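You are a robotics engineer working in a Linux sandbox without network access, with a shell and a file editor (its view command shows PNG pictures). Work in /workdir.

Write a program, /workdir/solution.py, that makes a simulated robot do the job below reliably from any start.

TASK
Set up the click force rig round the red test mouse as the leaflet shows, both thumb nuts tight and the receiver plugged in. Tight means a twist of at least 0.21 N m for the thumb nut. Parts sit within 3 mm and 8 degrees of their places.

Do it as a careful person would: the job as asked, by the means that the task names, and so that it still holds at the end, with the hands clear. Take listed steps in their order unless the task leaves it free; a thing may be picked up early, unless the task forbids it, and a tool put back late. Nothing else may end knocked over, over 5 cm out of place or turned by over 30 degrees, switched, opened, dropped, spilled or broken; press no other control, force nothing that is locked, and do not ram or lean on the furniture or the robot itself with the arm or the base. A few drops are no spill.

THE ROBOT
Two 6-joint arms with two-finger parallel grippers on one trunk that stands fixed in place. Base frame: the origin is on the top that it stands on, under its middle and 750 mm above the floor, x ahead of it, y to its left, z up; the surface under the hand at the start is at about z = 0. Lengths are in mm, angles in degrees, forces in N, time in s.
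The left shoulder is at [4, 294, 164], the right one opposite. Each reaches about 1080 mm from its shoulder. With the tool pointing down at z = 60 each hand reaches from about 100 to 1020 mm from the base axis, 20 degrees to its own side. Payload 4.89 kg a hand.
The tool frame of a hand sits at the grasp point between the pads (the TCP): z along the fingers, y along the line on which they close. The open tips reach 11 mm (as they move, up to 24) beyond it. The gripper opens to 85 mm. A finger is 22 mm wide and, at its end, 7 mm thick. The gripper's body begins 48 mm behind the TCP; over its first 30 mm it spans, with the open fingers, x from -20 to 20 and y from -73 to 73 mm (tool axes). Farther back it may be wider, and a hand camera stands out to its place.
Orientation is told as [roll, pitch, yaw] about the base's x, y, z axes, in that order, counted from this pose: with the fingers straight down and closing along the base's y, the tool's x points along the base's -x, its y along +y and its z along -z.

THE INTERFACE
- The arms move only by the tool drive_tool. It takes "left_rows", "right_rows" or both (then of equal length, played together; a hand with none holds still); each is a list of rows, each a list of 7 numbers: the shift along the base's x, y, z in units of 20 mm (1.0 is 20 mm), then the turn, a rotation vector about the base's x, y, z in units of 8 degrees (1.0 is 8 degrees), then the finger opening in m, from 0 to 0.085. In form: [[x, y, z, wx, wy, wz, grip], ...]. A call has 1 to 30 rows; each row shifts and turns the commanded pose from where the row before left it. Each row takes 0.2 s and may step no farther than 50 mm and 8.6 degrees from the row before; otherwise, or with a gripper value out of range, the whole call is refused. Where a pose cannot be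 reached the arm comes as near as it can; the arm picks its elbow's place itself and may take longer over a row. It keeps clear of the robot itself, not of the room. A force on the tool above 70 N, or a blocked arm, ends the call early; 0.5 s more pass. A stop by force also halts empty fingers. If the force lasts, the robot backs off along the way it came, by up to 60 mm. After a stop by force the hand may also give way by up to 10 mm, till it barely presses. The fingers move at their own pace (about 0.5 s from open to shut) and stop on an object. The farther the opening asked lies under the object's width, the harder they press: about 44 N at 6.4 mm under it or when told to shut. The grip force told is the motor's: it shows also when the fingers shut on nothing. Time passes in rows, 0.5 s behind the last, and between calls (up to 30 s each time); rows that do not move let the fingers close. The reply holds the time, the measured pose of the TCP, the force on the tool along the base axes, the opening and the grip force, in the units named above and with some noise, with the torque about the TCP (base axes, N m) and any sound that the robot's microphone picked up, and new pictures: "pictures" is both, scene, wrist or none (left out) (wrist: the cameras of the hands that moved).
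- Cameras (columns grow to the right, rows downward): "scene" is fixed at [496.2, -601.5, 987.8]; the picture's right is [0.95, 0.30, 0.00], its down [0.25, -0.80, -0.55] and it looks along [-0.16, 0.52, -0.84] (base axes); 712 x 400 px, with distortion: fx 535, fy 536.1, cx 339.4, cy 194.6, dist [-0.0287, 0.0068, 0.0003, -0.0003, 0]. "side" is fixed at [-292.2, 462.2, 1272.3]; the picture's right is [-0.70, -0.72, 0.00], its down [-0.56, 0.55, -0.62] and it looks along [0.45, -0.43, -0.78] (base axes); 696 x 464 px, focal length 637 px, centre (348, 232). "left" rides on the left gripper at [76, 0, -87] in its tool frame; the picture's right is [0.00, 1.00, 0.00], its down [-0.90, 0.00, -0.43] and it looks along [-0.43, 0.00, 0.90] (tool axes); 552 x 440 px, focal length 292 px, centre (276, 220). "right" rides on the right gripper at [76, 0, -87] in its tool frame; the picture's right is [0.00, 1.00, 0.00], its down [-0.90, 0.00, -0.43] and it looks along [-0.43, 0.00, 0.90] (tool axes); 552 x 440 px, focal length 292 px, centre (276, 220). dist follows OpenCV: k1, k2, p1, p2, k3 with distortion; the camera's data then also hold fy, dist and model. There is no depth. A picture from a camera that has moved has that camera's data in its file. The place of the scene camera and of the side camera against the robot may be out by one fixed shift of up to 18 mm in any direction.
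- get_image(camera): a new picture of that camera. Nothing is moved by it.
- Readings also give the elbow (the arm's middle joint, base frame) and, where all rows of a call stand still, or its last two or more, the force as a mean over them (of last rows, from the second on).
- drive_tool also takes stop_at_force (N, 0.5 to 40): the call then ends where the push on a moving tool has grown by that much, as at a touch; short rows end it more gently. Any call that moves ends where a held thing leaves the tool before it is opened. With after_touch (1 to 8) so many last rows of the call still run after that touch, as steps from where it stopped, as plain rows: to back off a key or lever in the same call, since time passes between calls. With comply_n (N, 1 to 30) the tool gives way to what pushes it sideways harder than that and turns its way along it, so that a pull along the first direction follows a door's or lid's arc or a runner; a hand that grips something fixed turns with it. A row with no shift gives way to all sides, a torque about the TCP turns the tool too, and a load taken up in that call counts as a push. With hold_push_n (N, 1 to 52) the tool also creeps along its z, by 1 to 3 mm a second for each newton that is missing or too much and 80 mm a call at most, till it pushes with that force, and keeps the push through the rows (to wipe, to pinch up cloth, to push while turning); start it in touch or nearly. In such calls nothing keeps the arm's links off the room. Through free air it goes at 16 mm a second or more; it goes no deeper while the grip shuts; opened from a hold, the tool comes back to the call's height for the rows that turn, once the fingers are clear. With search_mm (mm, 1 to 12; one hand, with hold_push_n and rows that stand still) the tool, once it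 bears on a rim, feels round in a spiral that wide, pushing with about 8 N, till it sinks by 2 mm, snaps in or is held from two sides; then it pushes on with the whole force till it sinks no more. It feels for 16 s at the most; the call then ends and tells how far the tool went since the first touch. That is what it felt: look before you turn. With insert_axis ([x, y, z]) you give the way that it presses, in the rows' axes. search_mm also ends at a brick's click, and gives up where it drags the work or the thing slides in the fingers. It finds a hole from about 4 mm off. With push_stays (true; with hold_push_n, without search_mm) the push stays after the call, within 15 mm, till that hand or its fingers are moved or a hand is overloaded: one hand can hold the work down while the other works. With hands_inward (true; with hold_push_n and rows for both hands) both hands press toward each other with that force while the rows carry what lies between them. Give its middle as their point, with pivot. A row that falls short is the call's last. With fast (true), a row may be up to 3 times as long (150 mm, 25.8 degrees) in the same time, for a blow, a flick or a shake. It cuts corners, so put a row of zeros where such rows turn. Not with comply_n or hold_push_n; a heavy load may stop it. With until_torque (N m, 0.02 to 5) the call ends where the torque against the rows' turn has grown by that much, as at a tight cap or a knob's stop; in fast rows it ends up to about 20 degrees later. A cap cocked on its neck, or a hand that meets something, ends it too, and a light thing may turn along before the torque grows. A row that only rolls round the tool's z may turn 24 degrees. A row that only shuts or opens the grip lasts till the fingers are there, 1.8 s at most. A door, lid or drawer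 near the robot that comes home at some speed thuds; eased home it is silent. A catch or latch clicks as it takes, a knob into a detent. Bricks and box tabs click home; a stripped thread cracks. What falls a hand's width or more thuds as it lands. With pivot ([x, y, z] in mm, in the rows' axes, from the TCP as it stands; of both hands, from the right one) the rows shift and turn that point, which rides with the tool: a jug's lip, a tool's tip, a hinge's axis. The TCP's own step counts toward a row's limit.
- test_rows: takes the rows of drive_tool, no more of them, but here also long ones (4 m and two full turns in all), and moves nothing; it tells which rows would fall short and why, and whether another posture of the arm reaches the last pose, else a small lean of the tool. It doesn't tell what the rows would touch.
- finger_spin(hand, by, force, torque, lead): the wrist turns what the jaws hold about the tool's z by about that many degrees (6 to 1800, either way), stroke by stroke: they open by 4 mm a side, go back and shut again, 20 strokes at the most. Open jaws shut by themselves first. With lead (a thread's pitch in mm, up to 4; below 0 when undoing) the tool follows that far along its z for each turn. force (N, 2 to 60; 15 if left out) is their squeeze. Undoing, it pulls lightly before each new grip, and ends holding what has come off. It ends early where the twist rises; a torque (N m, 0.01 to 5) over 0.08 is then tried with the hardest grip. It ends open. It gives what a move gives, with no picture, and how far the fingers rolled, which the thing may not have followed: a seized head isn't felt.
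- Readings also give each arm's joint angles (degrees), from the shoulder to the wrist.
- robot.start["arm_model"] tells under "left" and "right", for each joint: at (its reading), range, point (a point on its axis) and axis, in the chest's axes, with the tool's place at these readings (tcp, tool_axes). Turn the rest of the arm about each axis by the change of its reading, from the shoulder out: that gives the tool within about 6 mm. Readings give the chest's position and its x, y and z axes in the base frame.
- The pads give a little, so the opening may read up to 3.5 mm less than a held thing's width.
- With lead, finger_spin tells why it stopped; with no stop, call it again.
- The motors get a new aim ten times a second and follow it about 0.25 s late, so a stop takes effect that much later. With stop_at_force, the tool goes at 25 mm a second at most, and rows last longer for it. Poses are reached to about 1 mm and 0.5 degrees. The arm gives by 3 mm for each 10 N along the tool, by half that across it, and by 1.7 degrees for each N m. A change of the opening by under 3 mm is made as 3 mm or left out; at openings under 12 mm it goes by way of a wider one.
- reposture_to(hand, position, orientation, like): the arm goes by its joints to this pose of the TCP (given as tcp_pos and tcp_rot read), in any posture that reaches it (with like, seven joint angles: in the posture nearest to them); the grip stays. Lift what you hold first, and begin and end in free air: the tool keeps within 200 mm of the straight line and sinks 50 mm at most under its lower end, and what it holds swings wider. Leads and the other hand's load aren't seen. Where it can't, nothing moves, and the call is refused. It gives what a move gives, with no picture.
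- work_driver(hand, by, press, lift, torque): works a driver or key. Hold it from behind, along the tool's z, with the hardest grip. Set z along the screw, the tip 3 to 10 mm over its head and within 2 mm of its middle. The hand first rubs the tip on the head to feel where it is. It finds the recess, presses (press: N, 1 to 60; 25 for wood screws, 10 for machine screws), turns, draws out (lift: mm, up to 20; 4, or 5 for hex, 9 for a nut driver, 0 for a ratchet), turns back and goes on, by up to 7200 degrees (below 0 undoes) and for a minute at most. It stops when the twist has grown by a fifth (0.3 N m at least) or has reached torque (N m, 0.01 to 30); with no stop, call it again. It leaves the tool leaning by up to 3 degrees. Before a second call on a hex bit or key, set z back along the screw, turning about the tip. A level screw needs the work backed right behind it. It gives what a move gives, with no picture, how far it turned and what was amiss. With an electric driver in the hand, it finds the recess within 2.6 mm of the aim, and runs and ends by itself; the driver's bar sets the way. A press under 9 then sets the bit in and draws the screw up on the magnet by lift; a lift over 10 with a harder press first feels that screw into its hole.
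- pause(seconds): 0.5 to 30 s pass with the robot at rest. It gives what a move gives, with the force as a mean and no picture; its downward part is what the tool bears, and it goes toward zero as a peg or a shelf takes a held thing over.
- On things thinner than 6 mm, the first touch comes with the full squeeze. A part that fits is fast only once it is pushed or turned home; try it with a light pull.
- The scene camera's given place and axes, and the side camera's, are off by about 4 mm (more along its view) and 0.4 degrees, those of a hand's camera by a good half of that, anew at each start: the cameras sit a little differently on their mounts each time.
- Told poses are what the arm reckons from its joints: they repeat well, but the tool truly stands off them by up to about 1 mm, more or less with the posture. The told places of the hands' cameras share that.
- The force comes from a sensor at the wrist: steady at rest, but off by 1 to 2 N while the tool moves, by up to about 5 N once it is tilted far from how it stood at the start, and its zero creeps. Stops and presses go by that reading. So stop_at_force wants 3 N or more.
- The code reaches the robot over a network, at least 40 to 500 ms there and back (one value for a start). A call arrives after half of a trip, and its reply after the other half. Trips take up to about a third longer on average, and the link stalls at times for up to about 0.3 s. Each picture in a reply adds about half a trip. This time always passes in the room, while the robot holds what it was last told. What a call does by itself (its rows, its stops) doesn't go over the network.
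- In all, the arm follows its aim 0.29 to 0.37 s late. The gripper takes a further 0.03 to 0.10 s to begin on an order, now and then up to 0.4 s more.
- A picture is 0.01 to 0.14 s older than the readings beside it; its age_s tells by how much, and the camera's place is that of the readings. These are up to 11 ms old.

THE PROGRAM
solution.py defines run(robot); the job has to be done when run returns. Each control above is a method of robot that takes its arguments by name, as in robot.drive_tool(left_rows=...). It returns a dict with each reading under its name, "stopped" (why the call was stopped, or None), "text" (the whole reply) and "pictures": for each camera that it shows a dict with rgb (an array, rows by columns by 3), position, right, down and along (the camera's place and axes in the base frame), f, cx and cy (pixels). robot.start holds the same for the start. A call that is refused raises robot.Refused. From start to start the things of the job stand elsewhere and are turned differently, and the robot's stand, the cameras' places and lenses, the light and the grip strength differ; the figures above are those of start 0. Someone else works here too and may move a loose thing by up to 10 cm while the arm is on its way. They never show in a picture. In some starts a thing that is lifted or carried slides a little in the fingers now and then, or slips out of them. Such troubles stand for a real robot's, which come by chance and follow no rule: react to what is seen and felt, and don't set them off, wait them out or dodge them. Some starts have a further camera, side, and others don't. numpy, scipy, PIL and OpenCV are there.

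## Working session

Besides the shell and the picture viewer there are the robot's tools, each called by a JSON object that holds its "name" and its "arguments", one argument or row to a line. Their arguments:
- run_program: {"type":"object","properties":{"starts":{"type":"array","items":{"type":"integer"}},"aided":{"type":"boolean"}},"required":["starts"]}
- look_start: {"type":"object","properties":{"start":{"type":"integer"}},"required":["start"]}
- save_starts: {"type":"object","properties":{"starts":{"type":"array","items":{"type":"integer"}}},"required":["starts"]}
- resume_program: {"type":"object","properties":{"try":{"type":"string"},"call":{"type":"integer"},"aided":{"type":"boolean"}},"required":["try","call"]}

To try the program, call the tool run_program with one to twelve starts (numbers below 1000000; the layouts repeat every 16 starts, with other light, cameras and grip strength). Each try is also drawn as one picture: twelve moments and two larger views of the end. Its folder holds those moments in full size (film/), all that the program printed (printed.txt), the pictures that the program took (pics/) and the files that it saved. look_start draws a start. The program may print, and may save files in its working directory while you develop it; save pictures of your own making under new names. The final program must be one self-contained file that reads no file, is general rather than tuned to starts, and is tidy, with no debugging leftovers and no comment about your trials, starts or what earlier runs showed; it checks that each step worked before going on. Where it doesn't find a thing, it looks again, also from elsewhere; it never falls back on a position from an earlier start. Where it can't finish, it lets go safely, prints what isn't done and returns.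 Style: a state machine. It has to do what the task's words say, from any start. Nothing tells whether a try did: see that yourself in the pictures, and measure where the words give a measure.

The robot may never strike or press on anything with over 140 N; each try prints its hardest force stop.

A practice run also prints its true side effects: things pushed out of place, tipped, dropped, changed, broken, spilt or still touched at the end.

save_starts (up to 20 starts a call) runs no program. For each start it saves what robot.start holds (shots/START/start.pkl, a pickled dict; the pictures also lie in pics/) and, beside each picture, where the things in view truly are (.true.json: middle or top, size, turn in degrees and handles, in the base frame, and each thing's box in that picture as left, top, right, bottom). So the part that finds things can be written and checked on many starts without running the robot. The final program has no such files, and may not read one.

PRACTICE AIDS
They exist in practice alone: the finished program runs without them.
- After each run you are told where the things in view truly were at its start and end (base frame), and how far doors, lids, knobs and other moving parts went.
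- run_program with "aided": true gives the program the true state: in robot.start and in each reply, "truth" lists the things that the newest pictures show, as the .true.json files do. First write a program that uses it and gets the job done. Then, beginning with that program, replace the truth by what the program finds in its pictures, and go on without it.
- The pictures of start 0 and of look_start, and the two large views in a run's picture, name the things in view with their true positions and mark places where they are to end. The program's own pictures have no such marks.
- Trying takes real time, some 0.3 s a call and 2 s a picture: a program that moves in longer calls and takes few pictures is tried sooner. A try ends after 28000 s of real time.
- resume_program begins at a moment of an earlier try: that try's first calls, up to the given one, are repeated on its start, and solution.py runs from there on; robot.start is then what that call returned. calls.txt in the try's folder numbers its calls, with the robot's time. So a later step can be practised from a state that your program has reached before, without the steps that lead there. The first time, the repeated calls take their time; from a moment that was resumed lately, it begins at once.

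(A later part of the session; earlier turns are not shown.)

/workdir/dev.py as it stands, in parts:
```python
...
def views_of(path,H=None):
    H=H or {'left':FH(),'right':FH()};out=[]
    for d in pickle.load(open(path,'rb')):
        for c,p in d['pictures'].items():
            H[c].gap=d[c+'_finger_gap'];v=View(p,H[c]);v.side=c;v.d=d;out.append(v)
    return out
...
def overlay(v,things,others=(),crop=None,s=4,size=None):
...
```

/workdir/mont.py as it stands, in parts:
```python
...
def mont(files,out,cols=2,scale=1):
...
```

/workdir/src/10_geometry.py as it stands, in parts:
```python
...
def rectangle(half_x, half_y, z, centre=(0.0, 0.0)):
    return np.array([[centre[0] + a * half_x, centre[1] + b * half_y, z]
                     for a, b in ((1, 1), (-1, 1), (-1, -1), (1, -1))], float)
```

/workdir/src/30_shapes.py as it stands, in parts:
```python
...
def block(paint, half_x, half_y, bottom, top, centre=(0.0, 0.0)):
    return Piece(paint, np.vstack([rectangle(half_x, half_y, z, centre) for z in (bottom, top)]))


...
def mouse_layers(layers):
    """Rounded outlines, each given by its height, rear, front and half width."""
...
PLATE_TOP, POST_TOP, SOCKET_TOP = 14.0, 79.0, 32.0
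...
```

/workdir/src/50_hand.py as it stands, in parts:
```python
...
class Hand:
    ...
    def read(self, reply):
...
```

```bash
cd /workdir && cat src/30_shapes.py src/40_vision.py
```

```text
# ---------------------------------------------------------------------------- shapes of the things

# For each paint, the direction in RGB in which it stands out from what lies round it.
CONTRAST = {
    "white": (0.33, 0.33, 0.33), "steel": (0.33, 0.33, 0.33), "black": (-0.33, -0.33, -0.33),
    "slate": (-0.9, -0.3, 0.4), "hole": (-0.33, -0.33, -0.33), "red": (0.6, -0.4, -0.2),
    "orange": (0.5, 0.0, -0.5), "brass": (0.4, 0.2, -0.6), "blue": (-0.6, 0.0, 0.5),
}


class Piece:
    """A convex solid in one paint; one with no paint only hides and obstructs."""

    def __init__(self, paint, points):
        hull = ConvexHull(points)
        self.paint, self.points = paint, np.asarray(points, float)[hull.vertices]
        self.planes = np.unique(hull.equations.round(4), axis=0)
        self.centre = (self.points.min(0) + self.points.max(0)) / 2
        self.radius = np.linalg.norm(self.points - self.centre, axis=1).max()

    def entry(self, eye, points):
        """Where each ray from the eye enters the solid: 1 at its point, infinite for a miss."""
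        rays, entry = points - eye, np.full(len(points), np.inf)
        to_centre = self.centre - eye
        near = to_centre @ to_centre - (unit(rays) @ to_centre) ** 2 < self.radius ** 2
        if near.any():
            slope = rays[near] @ self.planes[:, :3].T
            share = -(self.planes[:, :3] @ eye + self.planes[:, 3]) / np.where(slope == 0, 1e-9, slope)
            enter, leave = np.where(slope < 0, share, 0).max(1), np.where(slope >= 0, share, np.inf).min(1)
            entry[near] = np.where(enter < leave, enter, np.inf)
        return entry

    def skin(self):
        """Points that cover the surface."""
        low, high = self.points.min(0), self.points.max(0)
        pitch = np.clip(self.radius / 12, 1.5, 6.0)
        ticks = [np.linspace(a, b, int((b - a) / pitch) + 2) for a, b in zip(low, high)]
        grid = np.stack(np.meshgrid(*ticks), axis=-1).reshape(-1, 3)
        heights = grid @ self.planes[:, :3].T + self.planes[:, 3]
        height, face = heights.max(1), heights.argmax(1)
        shell = (height < 0.01) & (height > -0.9 * pitch)
        return np.vstack([self.points[::3], (grid - height[:, None] * self.planes[face, :3])[shell]])


class Shape:
    """Convex pieces, and the rims of holes with the way that each faces."""

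    def __init__(self, pieces, holes=()):
        self.pieces, self.holes = pieces, holes
        self.points = np.vstack([piece.points for piece in pieces])
        self.skin = np.vstack([piece.skin() for piece in pieces])
        self.centre = (self.points.min(0) + self.points.max(0)) / 2
        self.radius = np.linalg.norm(self.points - self.centre, axis=1).max()
        self.boxes = np.array([[piece.points.min(0), piece.points.max(0)] for piece in pieces])


def lathed(paint, profile, centre=(0.0, 0.0)):
    return Piece(paint, np.vstack([circle(radius, z, centre) for z, radius in profile]))


def block(paint, half_x, half_y, bottom, top, centre=(0.0, 0.0)):
    return Piece(paint, np.vstack([rectangle(half_x, half_y, z, centre) for z in (bottom, top)]))


def bore(radius, top, centre=(0.0, 0.0)):
    return [(circle(radius, top, centre), Z), (circle(radius, 0.0, centre), -Z)]


def mouse_layers(layers):
    """Rounded outlines, each given by its height, rear, front and half width."""
    along, across = circle(1.0, count=48)[:, :2].T
    power = 2 / np.where(along > 0, 2.6, 3.0)
    along, across = np.sign(along) * np.abs(along) ** power, np.sign(across) * np.abs(across) ** power
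    return np.vstack([np.c_[(front + rear + along * (front - rear)) / 2, across * half, np.full(48, z)]
                      for z, rear, front, half in layers])


# The rig's frame lies on the table under the middle of the plate, x toward the posts.
PLATE_TOP, POST_TOP, SOCKET_TOP = 14.0, 79.0, 32.0
PIN_HOLES = [(41.27, 26.45), (41.27, -26.45), (-48.07, 27.85), (-48.07, -27.85)]
POSTS = [(25.0, 78.0), (25.0, -78.0)]
GUIDES = [(25.0, 14.5), (25.0, -14.5)]
SOCKET = (-38.0, -78.0)
RACK_HOLES = [(x, y) for x in (25.0, -25.0) for y in (60.0, 20.0, -20.0, -60.0)]
LEAFLET_BOARD = shift(0, 0, 4) @ turn(Y, -55)

SHAPES = {
    "plate": Shape([block("slate", 80, 110, 0, PLATE_TOP), block("black", 18, 23, PLATE_TOP, SOCKET_TOP, (-43, -78))]
                   + [lathed(None, [(PLATE_TOP, 4), (66, 4)], at) for at in POSTS]
                   + [lathed("steel", [(66, 4), (76, 4), (POST_TOP, 3)], at) for at in POSTS]
                   + [lathed("white", [(PLATE_TOP, 4), (PLATE_TOP + 1, 4)], at) for at in rectangle(70, 100, 0)],
                   [(circle(4.2, PLATE_TOP, at), Z) for at in PIN_HOLES]
                   + [(rectangle(2.6, 6.35, SOCKET_TOP, SOCKET), Z)]),
    "rack": Shape([block("black", 45, 85, 0, 20)],
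                  [(circle(radius, 20, at), Z) for at, radius in zip(RACK_HOLES, (6.3, 6.3, 3.3, 3.3) + (4.3,) * 4)]),
    "holder": Shape([block("black", 19, 24, 0, 20)]),
    "leaflet": Shape([Piece("white", apply(LEAFLET_BOARD, box_corners((0, -205, -3), (280, 205, 0)))),
                      block(None, 80, 205, 0, 3, (85, 0))]),
    "mast": Shape([lathed("black", [(0, 45), (85, 45)]), block("black", 82, 28, 85, 107, (-4, 0))]),
    "pin": Shape([lathed("steel", [(0, 2.8), (1.2, 3.9), (9, 3.9)]), lathed("white", [(9, 6), (23, 6), (28.5, 3.4)])]),
    "spacer": Shape([lathed("black", [(0, 10), (40, 10)])], bore(4.4, 40)),
    "nut": Shape([lathed("orange", [(0, 14.8), (15, 14.8)])], bore(3.9, 15)),
    "bush": Shape([lathed("white", [(0, 5.9), (10, 5.9)]), lathed("white", [(10, 9.5), (20, 9.5)])], bore(3.3, 20)),
    "weight": Shape([lathed("brass", [(0, 11), (18, 11)])], bore(3.3, 18)),
    "plunger": Shape([lathed("black", [(0, 1), (1.5, 2.3), (4.5, 3)]), lathed("steel", [(4.5, 3), (37.5, 3)]),
                      lathed("steel", [(37.5, 9), (41.5, 9)]), lathed("steel", [(41.5, 3), (66, 3), (69, 1.6)])]),
    "bridge": Shape([block("blue", 16, 95, 0, 12)],
                    [rim for y, radius in ((78, 4.6), (-78, 4.6), (14.5, 6.2), (-14.5, 6.2))
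                     for rim in bore(radius, 12, (0, y))]),
    "receiver": Shape([block("steel", 2.25, 6, 0, 11), block("red", 4, 8, 11, 33)]),
    "mouse": Shape([Piece(None, mouse_layers([(0, -48, 48, 26), (5, -49, 49, 27)])),
                    Piece("red", mouse_layers([(5, -50, 50, 28), (12, -50, 50, 28), (18, -48.5, 47, 27),
                                               (24, -43, 36, 23), (29, -32, 18, 15), (32, -16, 0, 5)]))]),
}


@dataclass(eq=False)
class Thing:
    kind: str
    pose: np.ndarray
    score: float = 1.0
    failures: int = 0

    @property
    def shape(self):
        return SHAPES[self.kind]

    @property
    def centre(self):
        return apply(self.pose, self.shape.centre)


# ---------------------------------------------------------------------------- fitting shapes to pictures

class View:
    """A picture of a hand's camera, with the part of it that the robot leaves clear."""

    def __init__(self, picture, hand, robot_balls=()):
        self.hand, self.focal = hand, float(picture["f"])
        self.middle = np.array([picture["cx"], picture["cy"]]) - 0.5
        image = cv2.GaussianBlur(picture["rgb"].astype(np.float32), (0, 0), 0.6) + 6
        tint = np.median((image / image.mean(axis=2, keepdims=True))[:260:4, ::4], axis=(0, 1))
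        self.image = image / tint
        self.told = shift(picture["position"])
        axes = np.array([picture["right"], picture["down"], picture["along"]]).T
        self.told[:3, :3] = Rotation.from_matrix(axes).as_matrix()
        self.place(hand.mount_error)
        self.clear = np.ones(image.shape[:2], np.uint8)
        self.mask_robot(hand.gap, robot_balls)

    def place(self, mount_error):
        """Sets the camera's pose, in the frame of the arm's own readings."""
        nominal = shift(-self.hand.camera_offset) @ self.told
        self.tool = nominal @ inverse(CAMERA_MOUNT)
        self.pose = nominal @ shift(mount_error[:3]) @ turn(mount_error[3:])
        self.eye = self.pose[:3, 3]

    def mask_robot(self, gap, balls):
        for low, high in hand_boxes(gap)[:-2]:
            self.fill(self.clear, apply(self.tool, box_corners(np.maximum(low, (-99, -99, -100)), high)), 0)
        for *centre, radius in balls:
            if self.depth(centre) > radius + 20:
                facing = turn(np.cross(Z, unit(centre - self.eye)), 0)
                facing[:3, :3] = np.linalg.svd([centre - self.eye])[2][::-1].T
                self.fill(self.clear, apply(shift(centre) @ facing, circle(1.25 * radius, count=12)), 0)
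        self.clear = cv2.erode(self.clear, np.ones((3, 3), np.uint8), borderValue=0)

    def depth(self, points):
        return (np.asarray(points) - self.eye) @ self.pose[:3, 2]

    def scale(self, point):
        """Pixels for each mm at the point."""
        return self.focal / max(self.depth(point), 20.0)

    def project(self, points):
        local = (np.asarray(points) - self.eye) @ self.pose[:3, :3]
        return local[..., :2] / np.maximum(local[..., 2:], 5.0) * self.focal + self.middle

    def on_level(self, pixels, z):
        """Where the pixels' rays meet a level plane."""
        flat = (np.asarray(pixels, float) - self.middle) / self.focal
        rays = flat @ self.pose[:3, :2].T + self.pose[:3, 2]
        return self.eye + rays * (z - self.eye[2]) / np.minimum(rays[..., 2:], -1e-3)

    def shows(self, pixels):
        rows, columns = self.clear.shape
        at = np.clip(np.round(pixels), 0, (columns - 1, rows - 1)).astype(int)
        return self.clear[at[..., 1], at[..., 0]] > 0

    def fill(self, canvas, points, value):
        hull = cv2.convexHull(np.round(self.project(points)).astype(np.int32))
        cv2.fillConvexPoly(canvas, hull, value)

    def silhouette(self, things, margin=0):
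        canvas = np.zeros_like(self.clear)
        for thing in things:
            for piece in thing.shape.pieces:
                self.fill(canvas, apply(thing.pose, piece.points), 1)
        return cv2.dilate(canvas, np.ones((2 * margin + 1,) * 2, np.uint8)) > 0

    def sample(self, pixels):
        return cv2.remap(self.image, pixels.astype(np.float32), None, cv2.INTER_CUBIC, borderMode=cv2.BORDER_REPLICATE)


def hidden(eye, points, things):
    covered = np.zeros(len(points), bool)
    directions = unit(points - eye)
    for thing in things:
        to_centre = thing.centre - eye
        if (to_centre @ to_centre - (directions @ to_centre) ** 2 < thing.shape.radius ** 2).any():
            back = inverse(thing.pose)
            for piece in thing.shape.pieces:
                covered |= piece.entry(apply(back, eye), apply(back, points)) < 0.985
    return covered


def along_loop(points, pixels):
    """Points about two pixels apart on a closed outline, and its outward normals in the picture."""
    sides = np.roll(pixels, -1, axis=0) - pixels
    lengths = np.linalg.norm(sides, axis=1) + 1e-9
    ends = np.cumsum(lengths)
    count = int(np.clip(ends[-1] / 2, 8, 110))
    marks = (np.arange(count) + 0.5) * ends[-1] / count
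    side = np.searchsorted(ends, marks)
    share = (1 - (ends[side] - marks) / lengths[side])[:, None]
    normals = unit(sides[side, ::-1] * (1, -1))
    normals *= np.sign((normals * (pixels[side] - pixels.mean(0))).sum(1, keepdims=True))
    return points[side] * (1 - share) + points[(side + 1) % len(points)] * share, normals


class Outline:
    """The edges that a thing should show in a view, and the edges that the picture has near them."""
    PITCH = 0.5

    def __init__(self, thing, view, others=(), within=None):
        eye = apply(inverse(thing.pose), view.eye)
        loops = [(None, "hole", rim) for rim, facing in thing.shape.holes if unit(eye - rim[0]) @ facing > 0.3]
        for piece in thing.shape.pieces:
            if piece.paint:
                pixels = view.project(apply(thing.pose, piece.points)).astype(np.float32)
                loops.append((piece, piece.paint, piece.points[cv2.convexHull(pixels, returnPoints=False).ravel()]))
        points, normals, paints = [], [], []
        for owner, paint, loop in loops:
            spots, outward = along_loop(loop, view.project(apply(thing.pose, loop)))
            seen = np.ones(len(spots), bool)
            for piece in thing.shape.pieces:
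                if piece is not owner:
                    seen &= piece.entry(eye, spots) > (9.0 if piece.paint == paint else 0.995)
            points.append(spots[seen])
            normals.append(outward[seen])
            paints += [paint] * int(seen.sum())
        points = apply(thing.pose, np.vstack(points))
        seen = view.shows(view.project(points))
        seen[seen] = ~hidden(view.eye, points[seen], others)
        if within is not None:
            seen &= np.linalg.norm(points - within[0], axis=1) < within[1]
        self.view, self.share = view, seen.mean()
        self.points, self.normals, self.paints = points[seen], np.vstack(normals)[seen], np.array(paints)[seen]
        self.pixels = view.project(self.points)

    def scan(self, span):
        """Offsets and strengths (0 to 1) of the picture's edges along each normal."""
        steps = np.arange(-int(span / self.PITCH) - 3, int(span / self.PITCH) + 4) * self.PITCH
        colours = self.view.sample(self.pixels[:, None] + steps[:, None] * self.normals[:, None])
        level = np.einsum("nsc,nc->ns", colours, np.array([CONTRAST[paint] for paint in self.paints]))
        drop = level[:, :-4] - level[:, 4:]
        drop = np.where((self.paints == "steel")[:, None], np.maximum(drop, -0.7 * drop), drop)
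        before, peak, after = drop[:, :-2], drop[:, 1:-1], drop[:, 2:]
        is_edge = (peak > before) & (peak >= after) & (peak > 0)
        offsets = steps[3:-3] + is_edge * self.PITCH * (before - after) / np.minimum(2 * (before + after - 2 * peak), -1e-6)
        contrast = peak / (colours[:, 3:-3].mean(axis=2) + 15)
        return offsets, is_edge * contrast ** 2 / (contrast ** 2 + 0.07 ** 2)

    def slopes(self, freedoms, pivot):
        """Pixels that each edge moves outward for a unit of each freedom."""
        moved = [self.points + free[:3] + np.cross(np.radians(free[3:]), self.points - pivot) for free in freedoms]
        return ((self.view.project(moved) - self.pixels) * self.normals).sum(axis=2).T


def sliding(*directions):
    return [np.r_[direction, 0, 0, 0] for direction in directions]


def turning(thing, *axes):
    """Turns of the size that move the thing's ends by 1 mm."""
    return [np.r_[0, 0, 0, np.degrees(axis / thing.shape.radius)] for axis in axes]


@dataclass
class Fit:
    pose: np.ndarray
    score: float = 0.0
    share: float = 0.0
    edges: int = 0


def best_shift(slopes, strengths, reach, scale):
    """The step on a grid that lays the outline on the most edges, and that grid's pitch in pixels."""
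    count = int(min(np.ceil(reach * scale), {1: 30, 2: 14, 3: 7}.get(slopes.shape[1], 2)))
    grid = np.array(list(itertools.product(np.linspace(-reach, reach, 2 * count + 1), repeat=slopes.shape[1])))
    pitch = max(reach * scale / count, 1.0)
    width = 0.8 * pitch / Outline.PITCH
    votes = np.minimum(cv2.GaussianBlur(strengths, (6 * int(width) + 7, 1), width) * width * 2.5, 1.0)
    columns = np.clip(np.round(grid @ slopes.T / Outline.PITCH).astype(int) + votes.shape[1] // 2, 0, votes.shape[1] - 1)
    tally = votes[np.arange(len(votes)), columns].mean(axis=1) - 0.02 * (grid ** 2).sum(axis=1) / reach ** 2
    return grid[tally.argmax()], pitch


def fit(thing, views, freedoms, reach, others=(), within=None, stiffness=0.3):
    """Moves the thing along the freedoms, by up to the reach, till its outline lies on the pictures' edges."""
    pose, freedoms = thing.pose, np.array(freedoms)
    others = [other for other in others if other is not thing]
    for search in [reach] + [reach / 3] * (reach > 4) + [0.0]:
        trial = Thing(thing.kind, pose)
        outlines = [Outline(trial, view, others, within) for view in views]
        outlines = [outline for outline in outlines if len(outline.points) >= 6]
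        if not outlines:
            return Fit(pose)
        scale = max(outline.view.scale(outline.points.mean(axis=0)) for outline in outlines)
        scans = [outline.scan(1.8 * search * scale + 4) for outline in outlines]
        offsets, strengths = (np.vstack(parts) for parts in zip(*scans))
        slopes = np.vstack([outline.slopes(freedoms, trial.centre) for outline in outlines])
        step, slack = best_shift(slopes, strengths, search, scale) if search else (np.zeros(len(freedoms)), 1.0)
        for tolerance in np.geomspace(1.2 * slack, 0.55 + 0.12 * scale, 6):
            pull = strengths * np.exp(-0.5 * ((offsets - (slopes @ step)[:, None]) / tolerance) ** 2)
            weights, wanted = pull.max(axis=1), offsets[np.arange(len(pull)), pull.argmax(axis=1)]
            weighted = slopes.T * weights
            step = np.linalg.solve(weighted @ slopes + stiffness * np.eye(len(step)), weighted @ wanted)
        move = step @ freedoms
        pose = shift(trial.centre + move[:3]) @ turn(move[3:]) @ shift(-trial.centre) @ pose
    return Fit(pose, float(weights.mean()), max(outline.share for outline in outlines), len(weights))
```

```bash
cd /workdir && cat src/45_finding.py src/50_hand.py dev.py x1.py mont.py
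```

```text
def calibrated_mount(plate, views, others):
    """How a hand's camera sits off its told place, from views of the plate at several rolls of the wrist."""
    freedoms = np.array(sliding(X, Y) + turning(plate, Z))
    error = views[0].hand.mount_error.copy()
    found = []
    for view in views:
        pose = fit(plate, [view], sliding(X, Y, Z), 8, others).pose
        pose = fit(Thing("plate", pose), [view], sliding(X, Y, Z) + turning(plate, X, Y, Z), 0, others).pose
        outline = Outline(Thing("plate", pose), view, others)
        offsets, strengths = outline.scan(2)
        pull = strengths * np.exp(-offsets ** 2)
        edge = outline.pixels + outline.normals * offsets[np.arange(len(pull)), pull.argmax(axis=1), None]
        weights = pull.max(axis=1) * np.where(outline.paints == "hole", 1.0, 0.3)
        found.append((view, apply(inverse(pose), outline.points), edge, outline.normals * weights[:, None]))

    def plate_pose(values):
        return shift(values[6], values[7], 0) @ plate.pose @ turn(values[8:11])

    def misfit(values):
        rows = [values[:3] / 20, values[3:6] / 0.8, values[8:10] / 0.3]
        for view, points, edge, normals in found:
            view.place(values[:6])
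            rows.append(((view.project(apply(plate_pose(values), points)) - edge) * normals).sum(axis=1))
        return np.concatenate(rows)

    values = least_squares(misfit, np.r_[error, np.zeros(5)], loss="soft_l1", f_scale=0.3).x
    return values[:6], plate_pose(values), float(np.std(misfit(values)))


# ---------------------------------------------------------------------------- finding things

def dark_spots(view, z):
    """Where small dark spots would lie if they were holes at this level."""
    light = np.log(view.image.mean(axis=2))
    depth = cv2.morphologyEx(light, cv2.MORPH_BLACKHAT, np.ones((15, 15), np.uint8))
    _, _, stats, centres = cv2.connectedComponentsWithStats(((depth > 0.55) & (view.clear > 0)).astype(np.uint8))
    spots = view.on_level(centres[1:], z)
    sizes = stats[1:, 2:4].max(axis=1) / np.array([view.scale(spot) for spot in spots])
    return spots[(sizes > 4) & (sizes < 18)]


def find_by_holes(kind, holes, level, views):
    """The thing whose pattern of holes shows best in the views, or None."""
    holes, best = np.c_[holes, np.full(len(holes), level)], None
    for view in views:
        spots, guesses = dark_spots(view, level), []
        for first, second in itertools.permutations(spots, 2):
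            for a, b in itertools.combinations(holes, 2):
                if abs(np.linalg.norm(second - first) - np.linalg.norm(b - a)) < 2.5:
                    pose = upright(first, heading(second - first) - heading(b - a)) @ shift(-a)
                    matches = (np.linalg.norm(apply(pose, holes)[:, None] - spots, axis=2).min(axis=1) < 3.5).sum()
                    if matches >= max(3, len(holes) - 2) and all(np.abs(pose - other).max() > 1.5 for other in guesses):
                        guesses.append(pose)
        for pose in guesses:
            thing = Thing(kind, pose)
            found = fit(thing, [view], sliding(X, Y, Z) + turning(thing, Z), 2)
            score = found.score * min(1.0, found.share / 0.8)
            if best is None or score > best.score:
                best = Thing(kind, upright(found.pose[:3, 3] * (1, 1, 0), heading(found.pose[:3, 0])), score)
    return best if best and best.score > 0.35 else None


# ---------------------------------------------------------------------------- one hand

class Hand:
    """Drives one arm and keeps its commanded pose (aim) and its latest readings."""

    def __init__(self, robot, side):
        self.robot, self.side = robot, side
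        self.linkage = Linkage(robot.start["arm_model"][side], robot.start["chest position"])
        self.mount_error = np.zeros(6)
        self.camera_offsets = []
        self.load = None
        self.read(robot.start)
        self.aim, self.opening = self.pose, WIDE_OPEN

    def read(self, reply):
        self.reply = reply
        self.pose = shift(reply[self.side + "_tcp_pos"])
        told = Rotation.from_euler("xyz", reply[self.side + "_tcp_rot"], degrees=True)
        self.pose[:3, :3] = told.as_matrix() @ np.diag([-1.0, 1.0, -1.0])
        self.gap = float(reply[self.side + "_finger_gap"])
        self.squeeze = float(reply[self.side + "_finger_force"])
        self.force = np.array(reply[self.side + "_force"], float)

    def line(self, start, end, step=35.0):
        """Poses one row apart, rolling the way round that the last joint allows."""
        tilt = np.cross(start[:3, 2], end[:3, 2])
        tilt = unit(tilt) * np.degrees(np.arctan2(np.linalg.norm(tilt), start[:3, 2] @ end[:3, 2]))
        roll = rotation_between(turn(tilt) @ start, end) @ end[:3, 2]

        def spaced(roll):
            count = int(np.ceil(max(distance(start, end) / step, np.hypot(np.linalg.norm(tilt), roll) / 8.3, 1)))
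            poses = np.array([turn(tilt, k / count) @ start @ turn(Z, roll * k / count) for k in range(count + 1)])
            poses[:, :3, 3] = np.linspace(start[:3, 3], end[:3, 3], count + 1)
            return poses

        poses = spaced(roll)
        last_joint = np.unwrap(self.linkage.solve(poses, 0)[0][:, 5], period=360)
        surplus = 360 * np.round(last_joint[-1] / 360)
        return list((spaced(roll - self.linkage.sense * surplus) if surplus else poses)[1:])

    def rows(self, poses):
        return [[*((end[:3, 3] - start[:3, 3]) / 20).tolist(), *(rotation_between(start, end) / 8).tolist(),
                 self.opening / 1000] for start, end in zip([self.aim] + list(poses), poses)]

    def drive(self, poses, **options):
        """Plays the poses as rows; returns False where the arm ended before the last."""
        for first in range(0, len(poses), 30):
            batch = poses[first:first + 30]
            self.read(self.robot.drive_tool(**{self.side + "_rows": self.rows(batch)}, **options))
            if self.reply["stopped"] or "out of reach" in self.reply["text"]:
                self.aim = self.pose
                return False
            self.aim = batch[-1]
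        return True


import pickle,re,glob,collections,time,sys,json
for _f in sorted(glob.glob('/workdir/src/*.py')):exec(compile(open(_f).read(),_f,'exec'))
from mont import mont
np.set_printoptions(suppress=True,linewidth=200,precision=2)
class FH:
    def __init__(s):s.mount_error=np.zeros(6);s.camera_offset=np.zeros(3);s.gap=85
def views_of(path,H=None):
    H=H or {'left':FH(),'right':FH()};out=[]
    for d in pickle.load(open(path,'rb')):
        for c,p in d['pictures'].items():
            H[c].gap=d[c+'_finger_gap'];v=View(p,H[c]);v.side=c;v.d=d;out.append(v)
    return out
def bgr(v):
    im=v.image-6;return np.ascontiguousarray(np.clip(im*120/np.median(im[:250]),0,255).astype(np.uint8)[:,:,::-1])
def overlay(v,things,others=(),crop=None,s=4,size=None):
    im=bgr(v);im[v.clear==0]=im[v.clear==0]*np.array([1,1,.8])+np.array([0,0,40])
    if crop is None:x0,y0,w,h=0,0,552,440
    else:
        c=v.project(crop[0]);r=int(crop[1]*v.scale(crop[0]));x0,y0,w,h=int(c[0])-r,int(c[1])-r,2*r,2*r
        if size:s=size/w
    M=np.array([[s,0,(-x0+.5)*s-.5],[0,s,(-y0+.5)*s-.5]],float);im=cv2.warpAffine(im,M,(int(round(w*s)),int(round(h*s))),flags=cv2.INTER_CUBIC)
    for t in things:
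        o=Outline(t,v,[x for x in others if x is not t])
        for p in o.pixels@M[:,:2].T+M[:,2]:cv2.circle(im,(int(p[0]*16),int(p[1]*16)),12,(0,255,0),-1,cv2.LINE_AA,4)
    im=np.ascontiguousarray(im[::-1,::-1])
    if crop is None:
        for t in things:
            p=v.project(t.centre)@M[:,:2].T+M[:,2]
            if np.abs(p).max()<3000:cv2.putText(im,'%s %.2f'%(t.kind[:4],t.score),(int(im.shape[1]-p[0])+8,int(im.shape[0]-p[1])-8),0,.4,(0,255,255))
    return im
def fitdims(kind,build,p0,items,free,iters=(4,3,2,1.5,1,1),prior=0.3):
    """items: list of (Thing,[views],others)"""
    p=np.array(p0,float);sk=Piece.skin;Piece.skin=lambda s:s.points
    for tol in iters:
        SHAPES[kind]=build(p);data=[];sc=[]
        for th,vs,oth in items:
            f=fit(th,vs,free(th),tol if tol>1 else 0,oth);th.pose=f.pose;sc.append(f.score);D=[]
            for v in vs:
                o=Outline(th,v,oth)
                if len(o.points)<8:continue
                off,st=o.scan(3*tol);pull=st*np.exp(-.5*(off/tol)**2);e=o.pixels+o.normals*off[np.arange(len(pull)),pull.argmax(1),None]
                D.append((v,o,e,pull.max(1)))
            data.append(D)
        def res(q):
            SHAPES[kind]=build(q);R=[]
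            for (th,vs,oth),D in zip(items,data):
                r=[];J=[]
                for v,o,e,w in D:
                    n=Outline(th,v,oth);d,j=cKDTree(np.c_[n.pixels,n.normals*3]).query(np.c_[o.pixels,o.normals*3])
                    r.append(((e-n.pixels[j])*n.normals[j]).sum(1)*w);J.append(o.slopes(np.array(free(th)),th.centre)*w[:,None])
                if not r:continue
                r=np.concatenate(r);J=np.vstack(J);R.append(r-J@np.linalg.lstsq(J,r,rcond=1e-3)[0])
            return np.concatenate(R)
        r0=res(p);Jm=np.array([np.clip((res(p+.1*e)-res(p-.1*e))/.2,-6,6) for e in np.eye(len(p))]).T
        p=p-np.linalg.solve(Jm.T@Jm+prior*10*np.eye(len(p)),Jm.T@r0)
    SHAPES[kind]=build(p);Piece.skin=sk;print(kind,p.round(2).tolist(),'score',np.mean(sc).round(2),'rms',r0.std().round(3));return p
import pickle
def run(robot):
    H={s:Hand(robot,s) for s in ('left','right')};LOG=[]
    def go(h,T,pic=True):
        ok=h.drive(h.line(h.aim,T))
        if not ok: print('SHORT',h.side,T[:3,3],h.reply['text'].split('chest axes')[1])
        if pic:
            h.drive([h.aim],pictures='wrist');LOG.append(h.reply)
    for s,m in (('left',1),('right',-1)):
        h=H[s];go(h,tool_pose([min(h.aim[0,3],450),h.aim[1,3],320]),False)
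    go(H['right'],tool_pose([380,-600,320]),False)
    for s,m in (('left',1),('right',-1)):
        h=H[s]
        for x,y,yaw in ((330,470,90),(330,260,90),(150,110,0),(340,40,0),(530,230,0)):
            go(h,tool_pose([x,m*y,260],m*yaw,10))
        go(h,tool_pose([340,0,260]),False)
        go(h,tool_pose([380,m*100,150]))
        go(h,tool_pose([250,m*100,150],-m*100))
        go(h,tool_pose([380,m*280,150],m*100))
        go(h,tool_pose([380,m*600,320]),False)
    d=robot.get_image(camera='left');print({k:v for k,v in d.items() if k not in ('pictures','truth')})
    pickle.dump(LOG,open('log.pkl','wb'))
import sys,cv2,numpy as np
def mont(files,out,cols=2,scale=1):
    ims=[cv2.imread(f) if isinstance(f,str) else f for f in files]
    ims=[cv2.resize(i,None,fx=scale,fy=scale,interpolation=cv2.INTER_CUBIC) if scale!=1 else i for i in ims]
    h=max(i.shape[0] for i in ims);w=max(i.shape[1] for i in ims)
    rows=(len(ims)+cols-1)//cols
    M=np.zeros((rows*h,cols*w,3),np.uint8)
    for k,i in enumerate(ims):
        M[k//cols*h:k//cols*h+i.shape[0],k%cols*w:k%cols*w+i.shape[1]]=i
    cv2.imwrite(out,M)
if __name__=='__main__':
    mont(sys.argv[4:],sys.argv[1],int(sys.argv[2]),float(sys.argv[3]))
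```

View /workdir/start0/pics/000_scene.png

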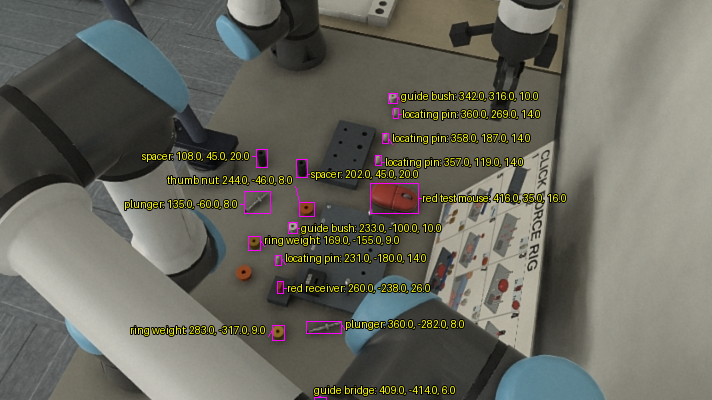

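```bash
cd /workdir && cat m6.py m7.py m8.py m9.py; ls runs/006_start16 runs/006_start16/pics | head -50; cat runs/006_start16/printed.txt | head -60
```

```text
exec(open('dev.py').read())
H={'left':FH(),'right':FH()};H['left'].mount_error=np.load('k2.npy')
A=views_of('runs/004_start2/log.pkl',H);B=views_of('runs/003_start2/log.pkl',H)
pl=Thing('plate',upright([311.1,-30,0.25]))
for v in A[:13]+B[13:15]:
    t=time.time();f=fit(pl,[v],sliding(X,Y,Z)+turning(pl,Z),1.5);print(f.pose[:3,3],round(heading(f.pose[:3,0]),2),round(f.score,2),f.edges,round(time.time()-t,3))
ims=[]
lay=upright([157.7,62.5,8],-164+90+180)@turn(Y,81)@shift(0,0,-34.5)
for k,T,vs in [('pin',upright([98.7,129.5,0]),[B[16],B[18],A[14]]),('bush',upright([218.7,107.5,0]),[B[16],B[17],A[16]]),('weight',upright([145.7,-8.5,0]),[B[16],B[19],A[14]]),('spacer',upright([427.7,-.5,0]),[B[6],B[10],A[9]]),('plunger',lay,[B[16],B[17],A[14]]),('mouse',upright([412.7,187.5,0],92),[B[21],A[15],A[4]]),('receiver',upright([193.7,-164.5,9],16),[B[20],A[13],A[7]]),('holder',upright([193.7,-164.5,0],16),[B[20],A[13],A[7]])]:
    th=Thing(k,T);t=time.time();f=fit(th,vs,sliding(X,Y)+turning(th,Z),3);th.pose=f.pose;print(k,th.centre,heading(f.pose[:3,0]),f.score,time.time()-t)
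    ims+=[overlay(v,[th],crop=(th.centre,th.shape.radius*1.35),size=270) for v in vs]
mont(ims,'v/a.png',6)
exec(open('dev.py').read())
for s in (16,19,22,26,27,28):
    A=views_of(f'runs/006_start{s}/log.pkl')
    t=time.time()
    S=[v for v in A if v.eye[2]>300]
    pl=find_by_holes('plate',PIN_HOLES,14,S);ra=find_by_holes('rack',RACK_HOLES,20,S)
    print(s,pl.pose[:2,3],round(heading(pl.pose[:3,0]),1),round(pl.score,2),ra and (apply(inverse(pl.pose),ra.pose[:3,3]),round(heading(ra.pose[:3,0]),1),round(ra.score,2)),time.time()-t)
H={'left':FH(),'right':FH()}
A=views_of('runs/004_start2/log.pkl',H)
pl=Thing('plate',upright([311.1,-30,0]))
for idx in ([0,1,2,3,4],[5,6,7,8],[0,2,4,5,7,8]):
    e,p,r=calibrated_mount(pl,[A[i] for i in idx],[]);print(e,p[:3,3],rotation_between(np.eye(4),p),r)
C=views_of('runs/005_start2/log.pkl',H)
ims=[]
for v in C:
    v.place(e);v.clear[:]=1;v.mask_robot(v.d['left_finger_gap'],[]);ims.append(overlay(v,[],s=1)[:260])
mont(ims,'v/a.png',3)
exec(open('dev.py').read())
H={'left':FH(),'right':FH()};H['left'].mount_error=np.load('k2.npy')
A=views_of('runs/004_start2/log.pkl',H);B=views_of('runs/003_start2/log.pkl',H)
def plate(p):
    return Shape([block("slate", p[0], p[1], 0, PLATE_TOP), block("black", p[2], p[3], PLATE_TOP, p[4], (p[5], p[6]))]
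                   + [lathed(None, [(PLATE_TOP, 4), (66, 4)], (p[7],s*p[8])) for s in (1,-1)]
                   + [lathed("steel", [(66, 4), (76, 4), (p[9], 3)], (p[7],s*p[8])) for s in (1,-1)]
                   + [lathed("white", [(PLATE_TOP, p[10]), (PLATE_TOP + p[11], p[10])], at) for at in rectangle(p[12], p[13], 0)],
                   [(circle(p[14], PLATE_TOP, at), Z) for at in [(p[15],p[16]),(p[15],-p[16]),(p[17],p[18]),(p[17],-p[18])]]
                   + [(rectangle(p[19], p[20], p[4], (p[21],p[22])), Z)])
p0=[80,110,18,23,32,-43,-78,25,78,79,4,1,70,100,4.2,41.27,26.45,-48.07,27.85,2.6,6.35,-38,-78]
it=[(Thing('plate',upright([311.1,-30,.25])),vs,[]) for vs in (A[:5],A[5:9],[A[9],A[10],A[11]])]
fitdims('plate',plate,p0,it,lambda t:sliding(X,Y,Z)+turning(t,X,Y,Z),iters=(1.5,1,1));print([(i[0].pose[:3,3],rotation_between(np.eye(4),i[0].pose)) for i in it])
fr=lambda t:sliding(X,Y)+turning(t,Z)
def rack(p):return Shape([block("black",p[0],p[1],0,p[2])],[(circle(r,p[2],(a[0]/25*p[3],a[1]/60*p[4])),Z) for a,r in zip(RACK_HOLES,(p[5],p[5],p[6],p[6])+(p[7],)*4)])
ra=find_by_holes('rack',RACK_HOLES,20,[B[15]]) or Thing('rack',upright([235,220,0]))
fitdims('rack',rack,[45,85,20,25,60,6.3,3.3,4.3],[(ra,[B[15],A[16],A[4],B[17],B[22],B[16]],[])],fr);print(ra.pose[:3,3])
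re_=Thing('receiver',upright([194,-165.5,9],16));ho=Thing('holder',upright([194,-165.5,0],16))
vs=[B[20],A[13],A[0],A[12],A[14],A[8],A[10]]
fitdims('holder',lambda p:Shape([block("black",p[0],p[1],0,p[2])]),[19,24,20],[(ho,vs,[re_])],fr);print(ho.pose[:3,3],heading(ho.pose[:3,0]))
fitdims('receiver',lambda p:Shape([Piece('red',np.vstack([rectangle(p[0],p[1],z) for z in (11,p[2]-1)]+[rectangle(p[0]-1,p[1]-1,p[2])]))]),[4,8,33],[(re_,vs,[ho])],fr);print(re_.pose[:3,3],heading(re_.pose[:3,0]))
mo=Thing('mouse',upright([412.9,186.7,0],92));vm=[B[21],A[15],A[4],A[16],B[0],B[13],B[9],A[3],A[5],B[8]]
def mouse(p):return Shape([Piece("red",mouse_layers([(p[0],p[1],p[2],p[3]),(12,p[4],p[5],p[6]),(18,p[7],p[8],p[9]),(24,p[10],p[11],p[12]),(29,p[13],p[14],p[15]),(32,p[16],p[17],p[18])]))])
fitdims('mouse',mouse,[5,-50,50,28,-50,50,28,-48.5,47,27,-43,36,23,-32,18,15,-16,0,5],[(mo,vm,[])],fr,prior=.6);print(mo.pose[:3,3],heading(mo.pose[:3,0]))
mont([overlay(v,[mo],crop=(mo.centre,65),size=330) for v in vm[:5]]+[overlay(v,[ra],crop=(ra.centre,105),size=330) for v in [B[15],A[16]]]+[overlay(v,[ho,re_],[ho,re_],crop=(ho.centre,40),size=330) for v in vs[:3]],'v/a.png',5)
exec(open('dev.py').read())
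H={'left':FH(),'right':FH()};H['left'].mount_error=np.load('k2.npy')+[0,0,.5,0,0,0]
A=views_of('runs/004_start2/log.pkl',H);B=views_of('runs/003_start2/log.pkl',H)
fr=lambda t:sliding(X,Y)+turning(t,Z)
def rack(p):return Shape([block("black",p[0],p[1],0,p[2])],[(circle(r,p[2],(p[3] if a[0]>0 else p[8],a[1]/60*p[4])),Z) for a,r in zip(RACK_HOLES,(p[5],p[5],p[6],p[6])+(p[7],)*4)])
ra=Thing('rack',upright([236,220,0]))
fitdims('rack',rack,[45,85,20,22,60,6.3,3.3,4.3,-22],[(ra,[B[15],A[16],A[4],B[17],B[22],B[16]],[])],fr,iters=(2,1,1));print(ra.pose[:3,3])
mo=Thing('mouse',upright([412.9,186.7,0],92));vm=[B[21],A[15],A[4],A[16],B[0],B[13],B[9],A[3],A[5],B[8]]
def ml(layers,pf,pr,taper):
    along, across = circle(1.0, count=48)[:, :2].T
    power = 2 / np.where(along > 0, pf, pr)
    along, across = np.sign(along) * np.abs(along) ** power, np.sign(across) * np.abs(across) ** power
    return np.vstack([np.c_[(front + rear + along * (front - rear)) / 2, across * half*(1-taper*along), np.full(48, z)] for z, rear, front, half in layers])
def mouse(p):return Shape([Piece("red",ml([(p[0],p[1],p[2],p[3]),(12,-p[4],p[4],p[6]),(18,p[7],p[8],p[9]),(24,p[10],p[11],p[12]),(29,p[13],p[14],p[15]),(32,p[16],p[17],p[18])],p[19]/10,p[20]/10,p[5]/30))])
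fitdims('mouse',mouse,[6,-50,50,28,50,0,28,-48.5,47,27.5,-45,36,25,-35,18,17,-20,0,6,28,30],[(mo,vm,[])],fr,prior=.3,iters=(3,3,2,2,1.5,1.5,1,1));print(mo.pose[:3,3],heading(mo.pose[:3,0]))
def leaf(p):return Shape([Piece("white", apply(shift(0,0,p[0])@turn(Y,-p[1]/3), box_corners((0, -p[2], -3), (p[3], p[2], 0))))])
def tri(*obs):
    M=np.zeros((3,3));b=np.zeros(3)
    for v,x,y in obs:
        r=unit(v.on_level([551-x,439-y],-100)-v.eye) if 0 else unit(v.pose[:3,:3]@np.r_[(np.array([551-x,439-y])-v.middle)/v.focal,1]);m=np.eye(3)-np.outer(r,r);M+=m;b+=m@v.eye
    return np.linalg.solve(M,b)
print('low',tri((B[0],127,297),(B[1],163,399),(B[9],153,254)),tri((B[0],426,297),(B[4],393,398)),'mid',tri((B[0],122,163),(B[1],158,164)))
print('pole',tri((A[13],312,170),(A[14],346,165)),tri((A[13],323,0),(A[14],360,8)),'foot top',tri((A[13],306,232),(A[14],300,240)))
L=views_of('runs/006_start16/log.pkl')
mont([overlay(v,[],s=1) for v in (L[4],L[12],L[1],L[9],L[15],L[8])],'v/a.png',3)
runs/006_start16:
calls.txt
film
film.png
log.pkl
pics
printed.txt
solution.py

runs/006_start16/pics:
000_left.json
000_left.png
000_right.json
000_right.png
000_scene.json
000_scene.png
000_side.json
000_side.png
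006_left.json
006_left.png
008_left.json
008_left.png
011_left.json
011_left.png
013_left.json
013_left.png
016_left.json
016_left.png
020_left.json
020_left.png
022_left.json
022_left.png
026_left.json
026_left.png
030_right.json
030_right.png
032_right.json
032_right.png
035_right.json
035_right.png
037_right.json
037_right.png
040_right.json
040_right.png
044_right.json
044_right.png
046_right.json
046_right.png
050_right.json
050_right.png
{'stopped': None, 'text': 'taken', 'taken': ''}
```

```bash
cd /workdir && python - <<'E'
import re
s=open('src/30_shapes.py').read()
s=s.replace('''    power = 2 / np.where(along > 0, 2.6, 3.0)
    along, across = np.sign(along) * np.abs(along) ** power, np.sign(across) * np.abs(across) ** power
''','''    along, across = np.sign(along) * np.abs(along) ** 0.68, np.sign(across) * np.abs(across) ** 0.68
    across *= 1 - 0.024 * along
''')
s=s.replace("PIN_HOLES = [(41.27, 26.45), (41.27, -26.45), (-48.07, 27.85), (-48.07, -27.85)]","PIN_HOLES = [(41.45, 26.42), (41.45, -26.42), (-47.8, 27.87), (-47.8, -27.87)]")
s=s.replace("for x in (25.0, -25.0)","for x in (24.0, -22.0)").replace("(6.3, 6.3, 3.3, 3.3)","(6.25, 6.25, 3.2, 3.2)")
s=s.replace("(PLATE_TOP + 1, 4)], at)","(PLATE_TOP + 0.4, 4)], at)").replace("rectangle(2.6, 6.35,","rectangle(2.5, 6.25,")
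s=s.replace('block("black", 19, 24, 0, 20)','block("black", 20, 25, 0, 20)').replace('block("red", 4, 8, 11, 33)','block("red", 3.75, 7.75, 11, 33.5)')
s=s.replace('''mouse_layers([(0, -48, 48, 26), (5, -49, 49, 27)])''','''mouse_layers([(0, -48, 48, 26), (6, -49, 49, 27)])''')
s=s.replace('''[(5, -50, 50, 28), (12, -50, 50, 28), (18, -48.5, 47, 27),
                                               (24, -43, 36, 23), (29, -32, 18, 15), (32, -16, 0, 5)]''','''[(6, -50, 50, 27.7), (12, -50.3, 50.3, 28), (18, -49.5, 48.8, 28.3),
                                               (24, -44.3, 38, 25.3), (29, -34.3, 18.6, 17), (32, -20, 0, 6)]''')
open('src/30_shapes.py','w').write(s)
E
cat > m1.py <<'E'
exec(open('dev.py').read())
L=views_of('runs/006_start27/log.pkl')
for i,v in enumerate(L):print(i,v.side,v.tool[:3,3],v.eye)
mont([overlay(v,[],s=1) for v in (L[0],L[1],L[2],L[3],L[4],L[12])],'v/a.png',3)
print(json.dumps(L[3].d['truth'])[:1500])
E
python m1.py
```

```text
0 left [331.09 469.34 259.11] [331.4 410.4 358.5]
1 left [331.04 259.17 258.91] [331.1 199.9 358.1]
2 left [150.96 109.81 259.06] [ 91.6 110.1 358.2]
3 left [340.8   39.91 259.49] [281.4  40.2 358.6]
4 left [530.85 230.31 259.12] [471.4 230.6 358.2]
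5 left [381.24  99.72 149.04] [305.5  99.7 236.3]
6 left [251.19  99.92 149.28] [264.1 174.6 236.5]
7 left [380.73 279.81 148.88] [393.3 205.3 236.3]
8 right [ 331.99 -470.68  260.96] [ 331.9 -411.   359.9]
9 right [ 331.56 -260.32  260.78] [ 331.6 -200.6  359.7]
10 right [ 151.03 -111.65  260.41] [  91.6 -111.3  359.5]
11 right [341.16 -40.92 260.12] [281.7 -40.6 359.2]
12 right [ 531.24 -231.55  260.37] [ 471.7 -231.3  359.4]
13 right [ 381.35 -101.03  150.49] [ 305.9 -100.6  238. ]
14 right [ 252.11 -100.76  150.15] [ 264.9 -175.2  237.6]
15 right [ 382.09 -280.83  149.96] [ 394.9 -206.5  237.5]
[{"name": "locating pin", "centre": [446.0, 403.0, 14.0], "size": [12.0, 12.0, 28.0], "yaw": 94.0, "tilt": 0, "foot_top_z": [0.0, 29.0]}, {"name": "locating pin", "centre": [403.0, 300.0, 14.0], "size": [12.0, 12.0, 28.0], "yaw": 141.0, "tilt": 0, "foot_top_z": [0.0, 29.0]}, {"name": "locating pin", "centre": [207.0, -196.0, 14.0], "size": [12.0, 12.0, 28.0], "yaw": 140.0, "tilt": 0, "foot_top_z": [0.0, 29.0]}, {"name": "locating pin", "centre": [321.0, 198.0, 14.0], "size": [12.0, 12.0, 28.0], "yaw": -47.0, "tilt": 0, "foot_top_z": [0.0, 29.0]}, {"name": "red test mouse", "centre": [129.0, 12.0, 16.0], "size": [56.0, 100.0, 32.0], "yaw": -129.0, "tilt": 0, "foot_top_z": [0.0, 32.0]}, {"name": "guide bridge", "centre": [352.0, -187.0, 6.0], "size": [190.0, 32.0, 12.0], "yaw": 174.0, "tilt": 0, "foot_top_z": [0.0, 12.0]}, {"name": "spacer", "centre": [321.0, 324.0, 20.0], "size": [20.0, 20.0, 40.0], "yaw": 2.0, "tilt": 0, "foot_top_z": [0.0, 40.0]}, {"name": "guide bush", "centre": [217.0, 411.0, 10.0], "size": [19.0, 19.0, 20.0], "yaw": 107.0, "tilt": 0, "foot_top_z": [0.0, 20.0]}, {"name": "plunger", "centre": [135.0, -125.0, 8.0], "size": [18.0, 18.0, 69.0], "yaw": 73.0, "tilt":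 81, "foot_top_z": [-8.0, 24.0]}, {"name": "ring weight", "centre": [97.0, -69.0, 9.0], "size": [22.0, 22.0, 18.0], "yaw": 174.0, "tilt": 0, "foot_top_z": [0.0, 18.0]}, {"name": "spacer", "centre": [264.0, 94.0, 20.0], "size": [20.0, 20.0, 40.0], "yaw": -42.0, "tilt": 0, "foot_top_z": [0.0, 40.0]}, {
```

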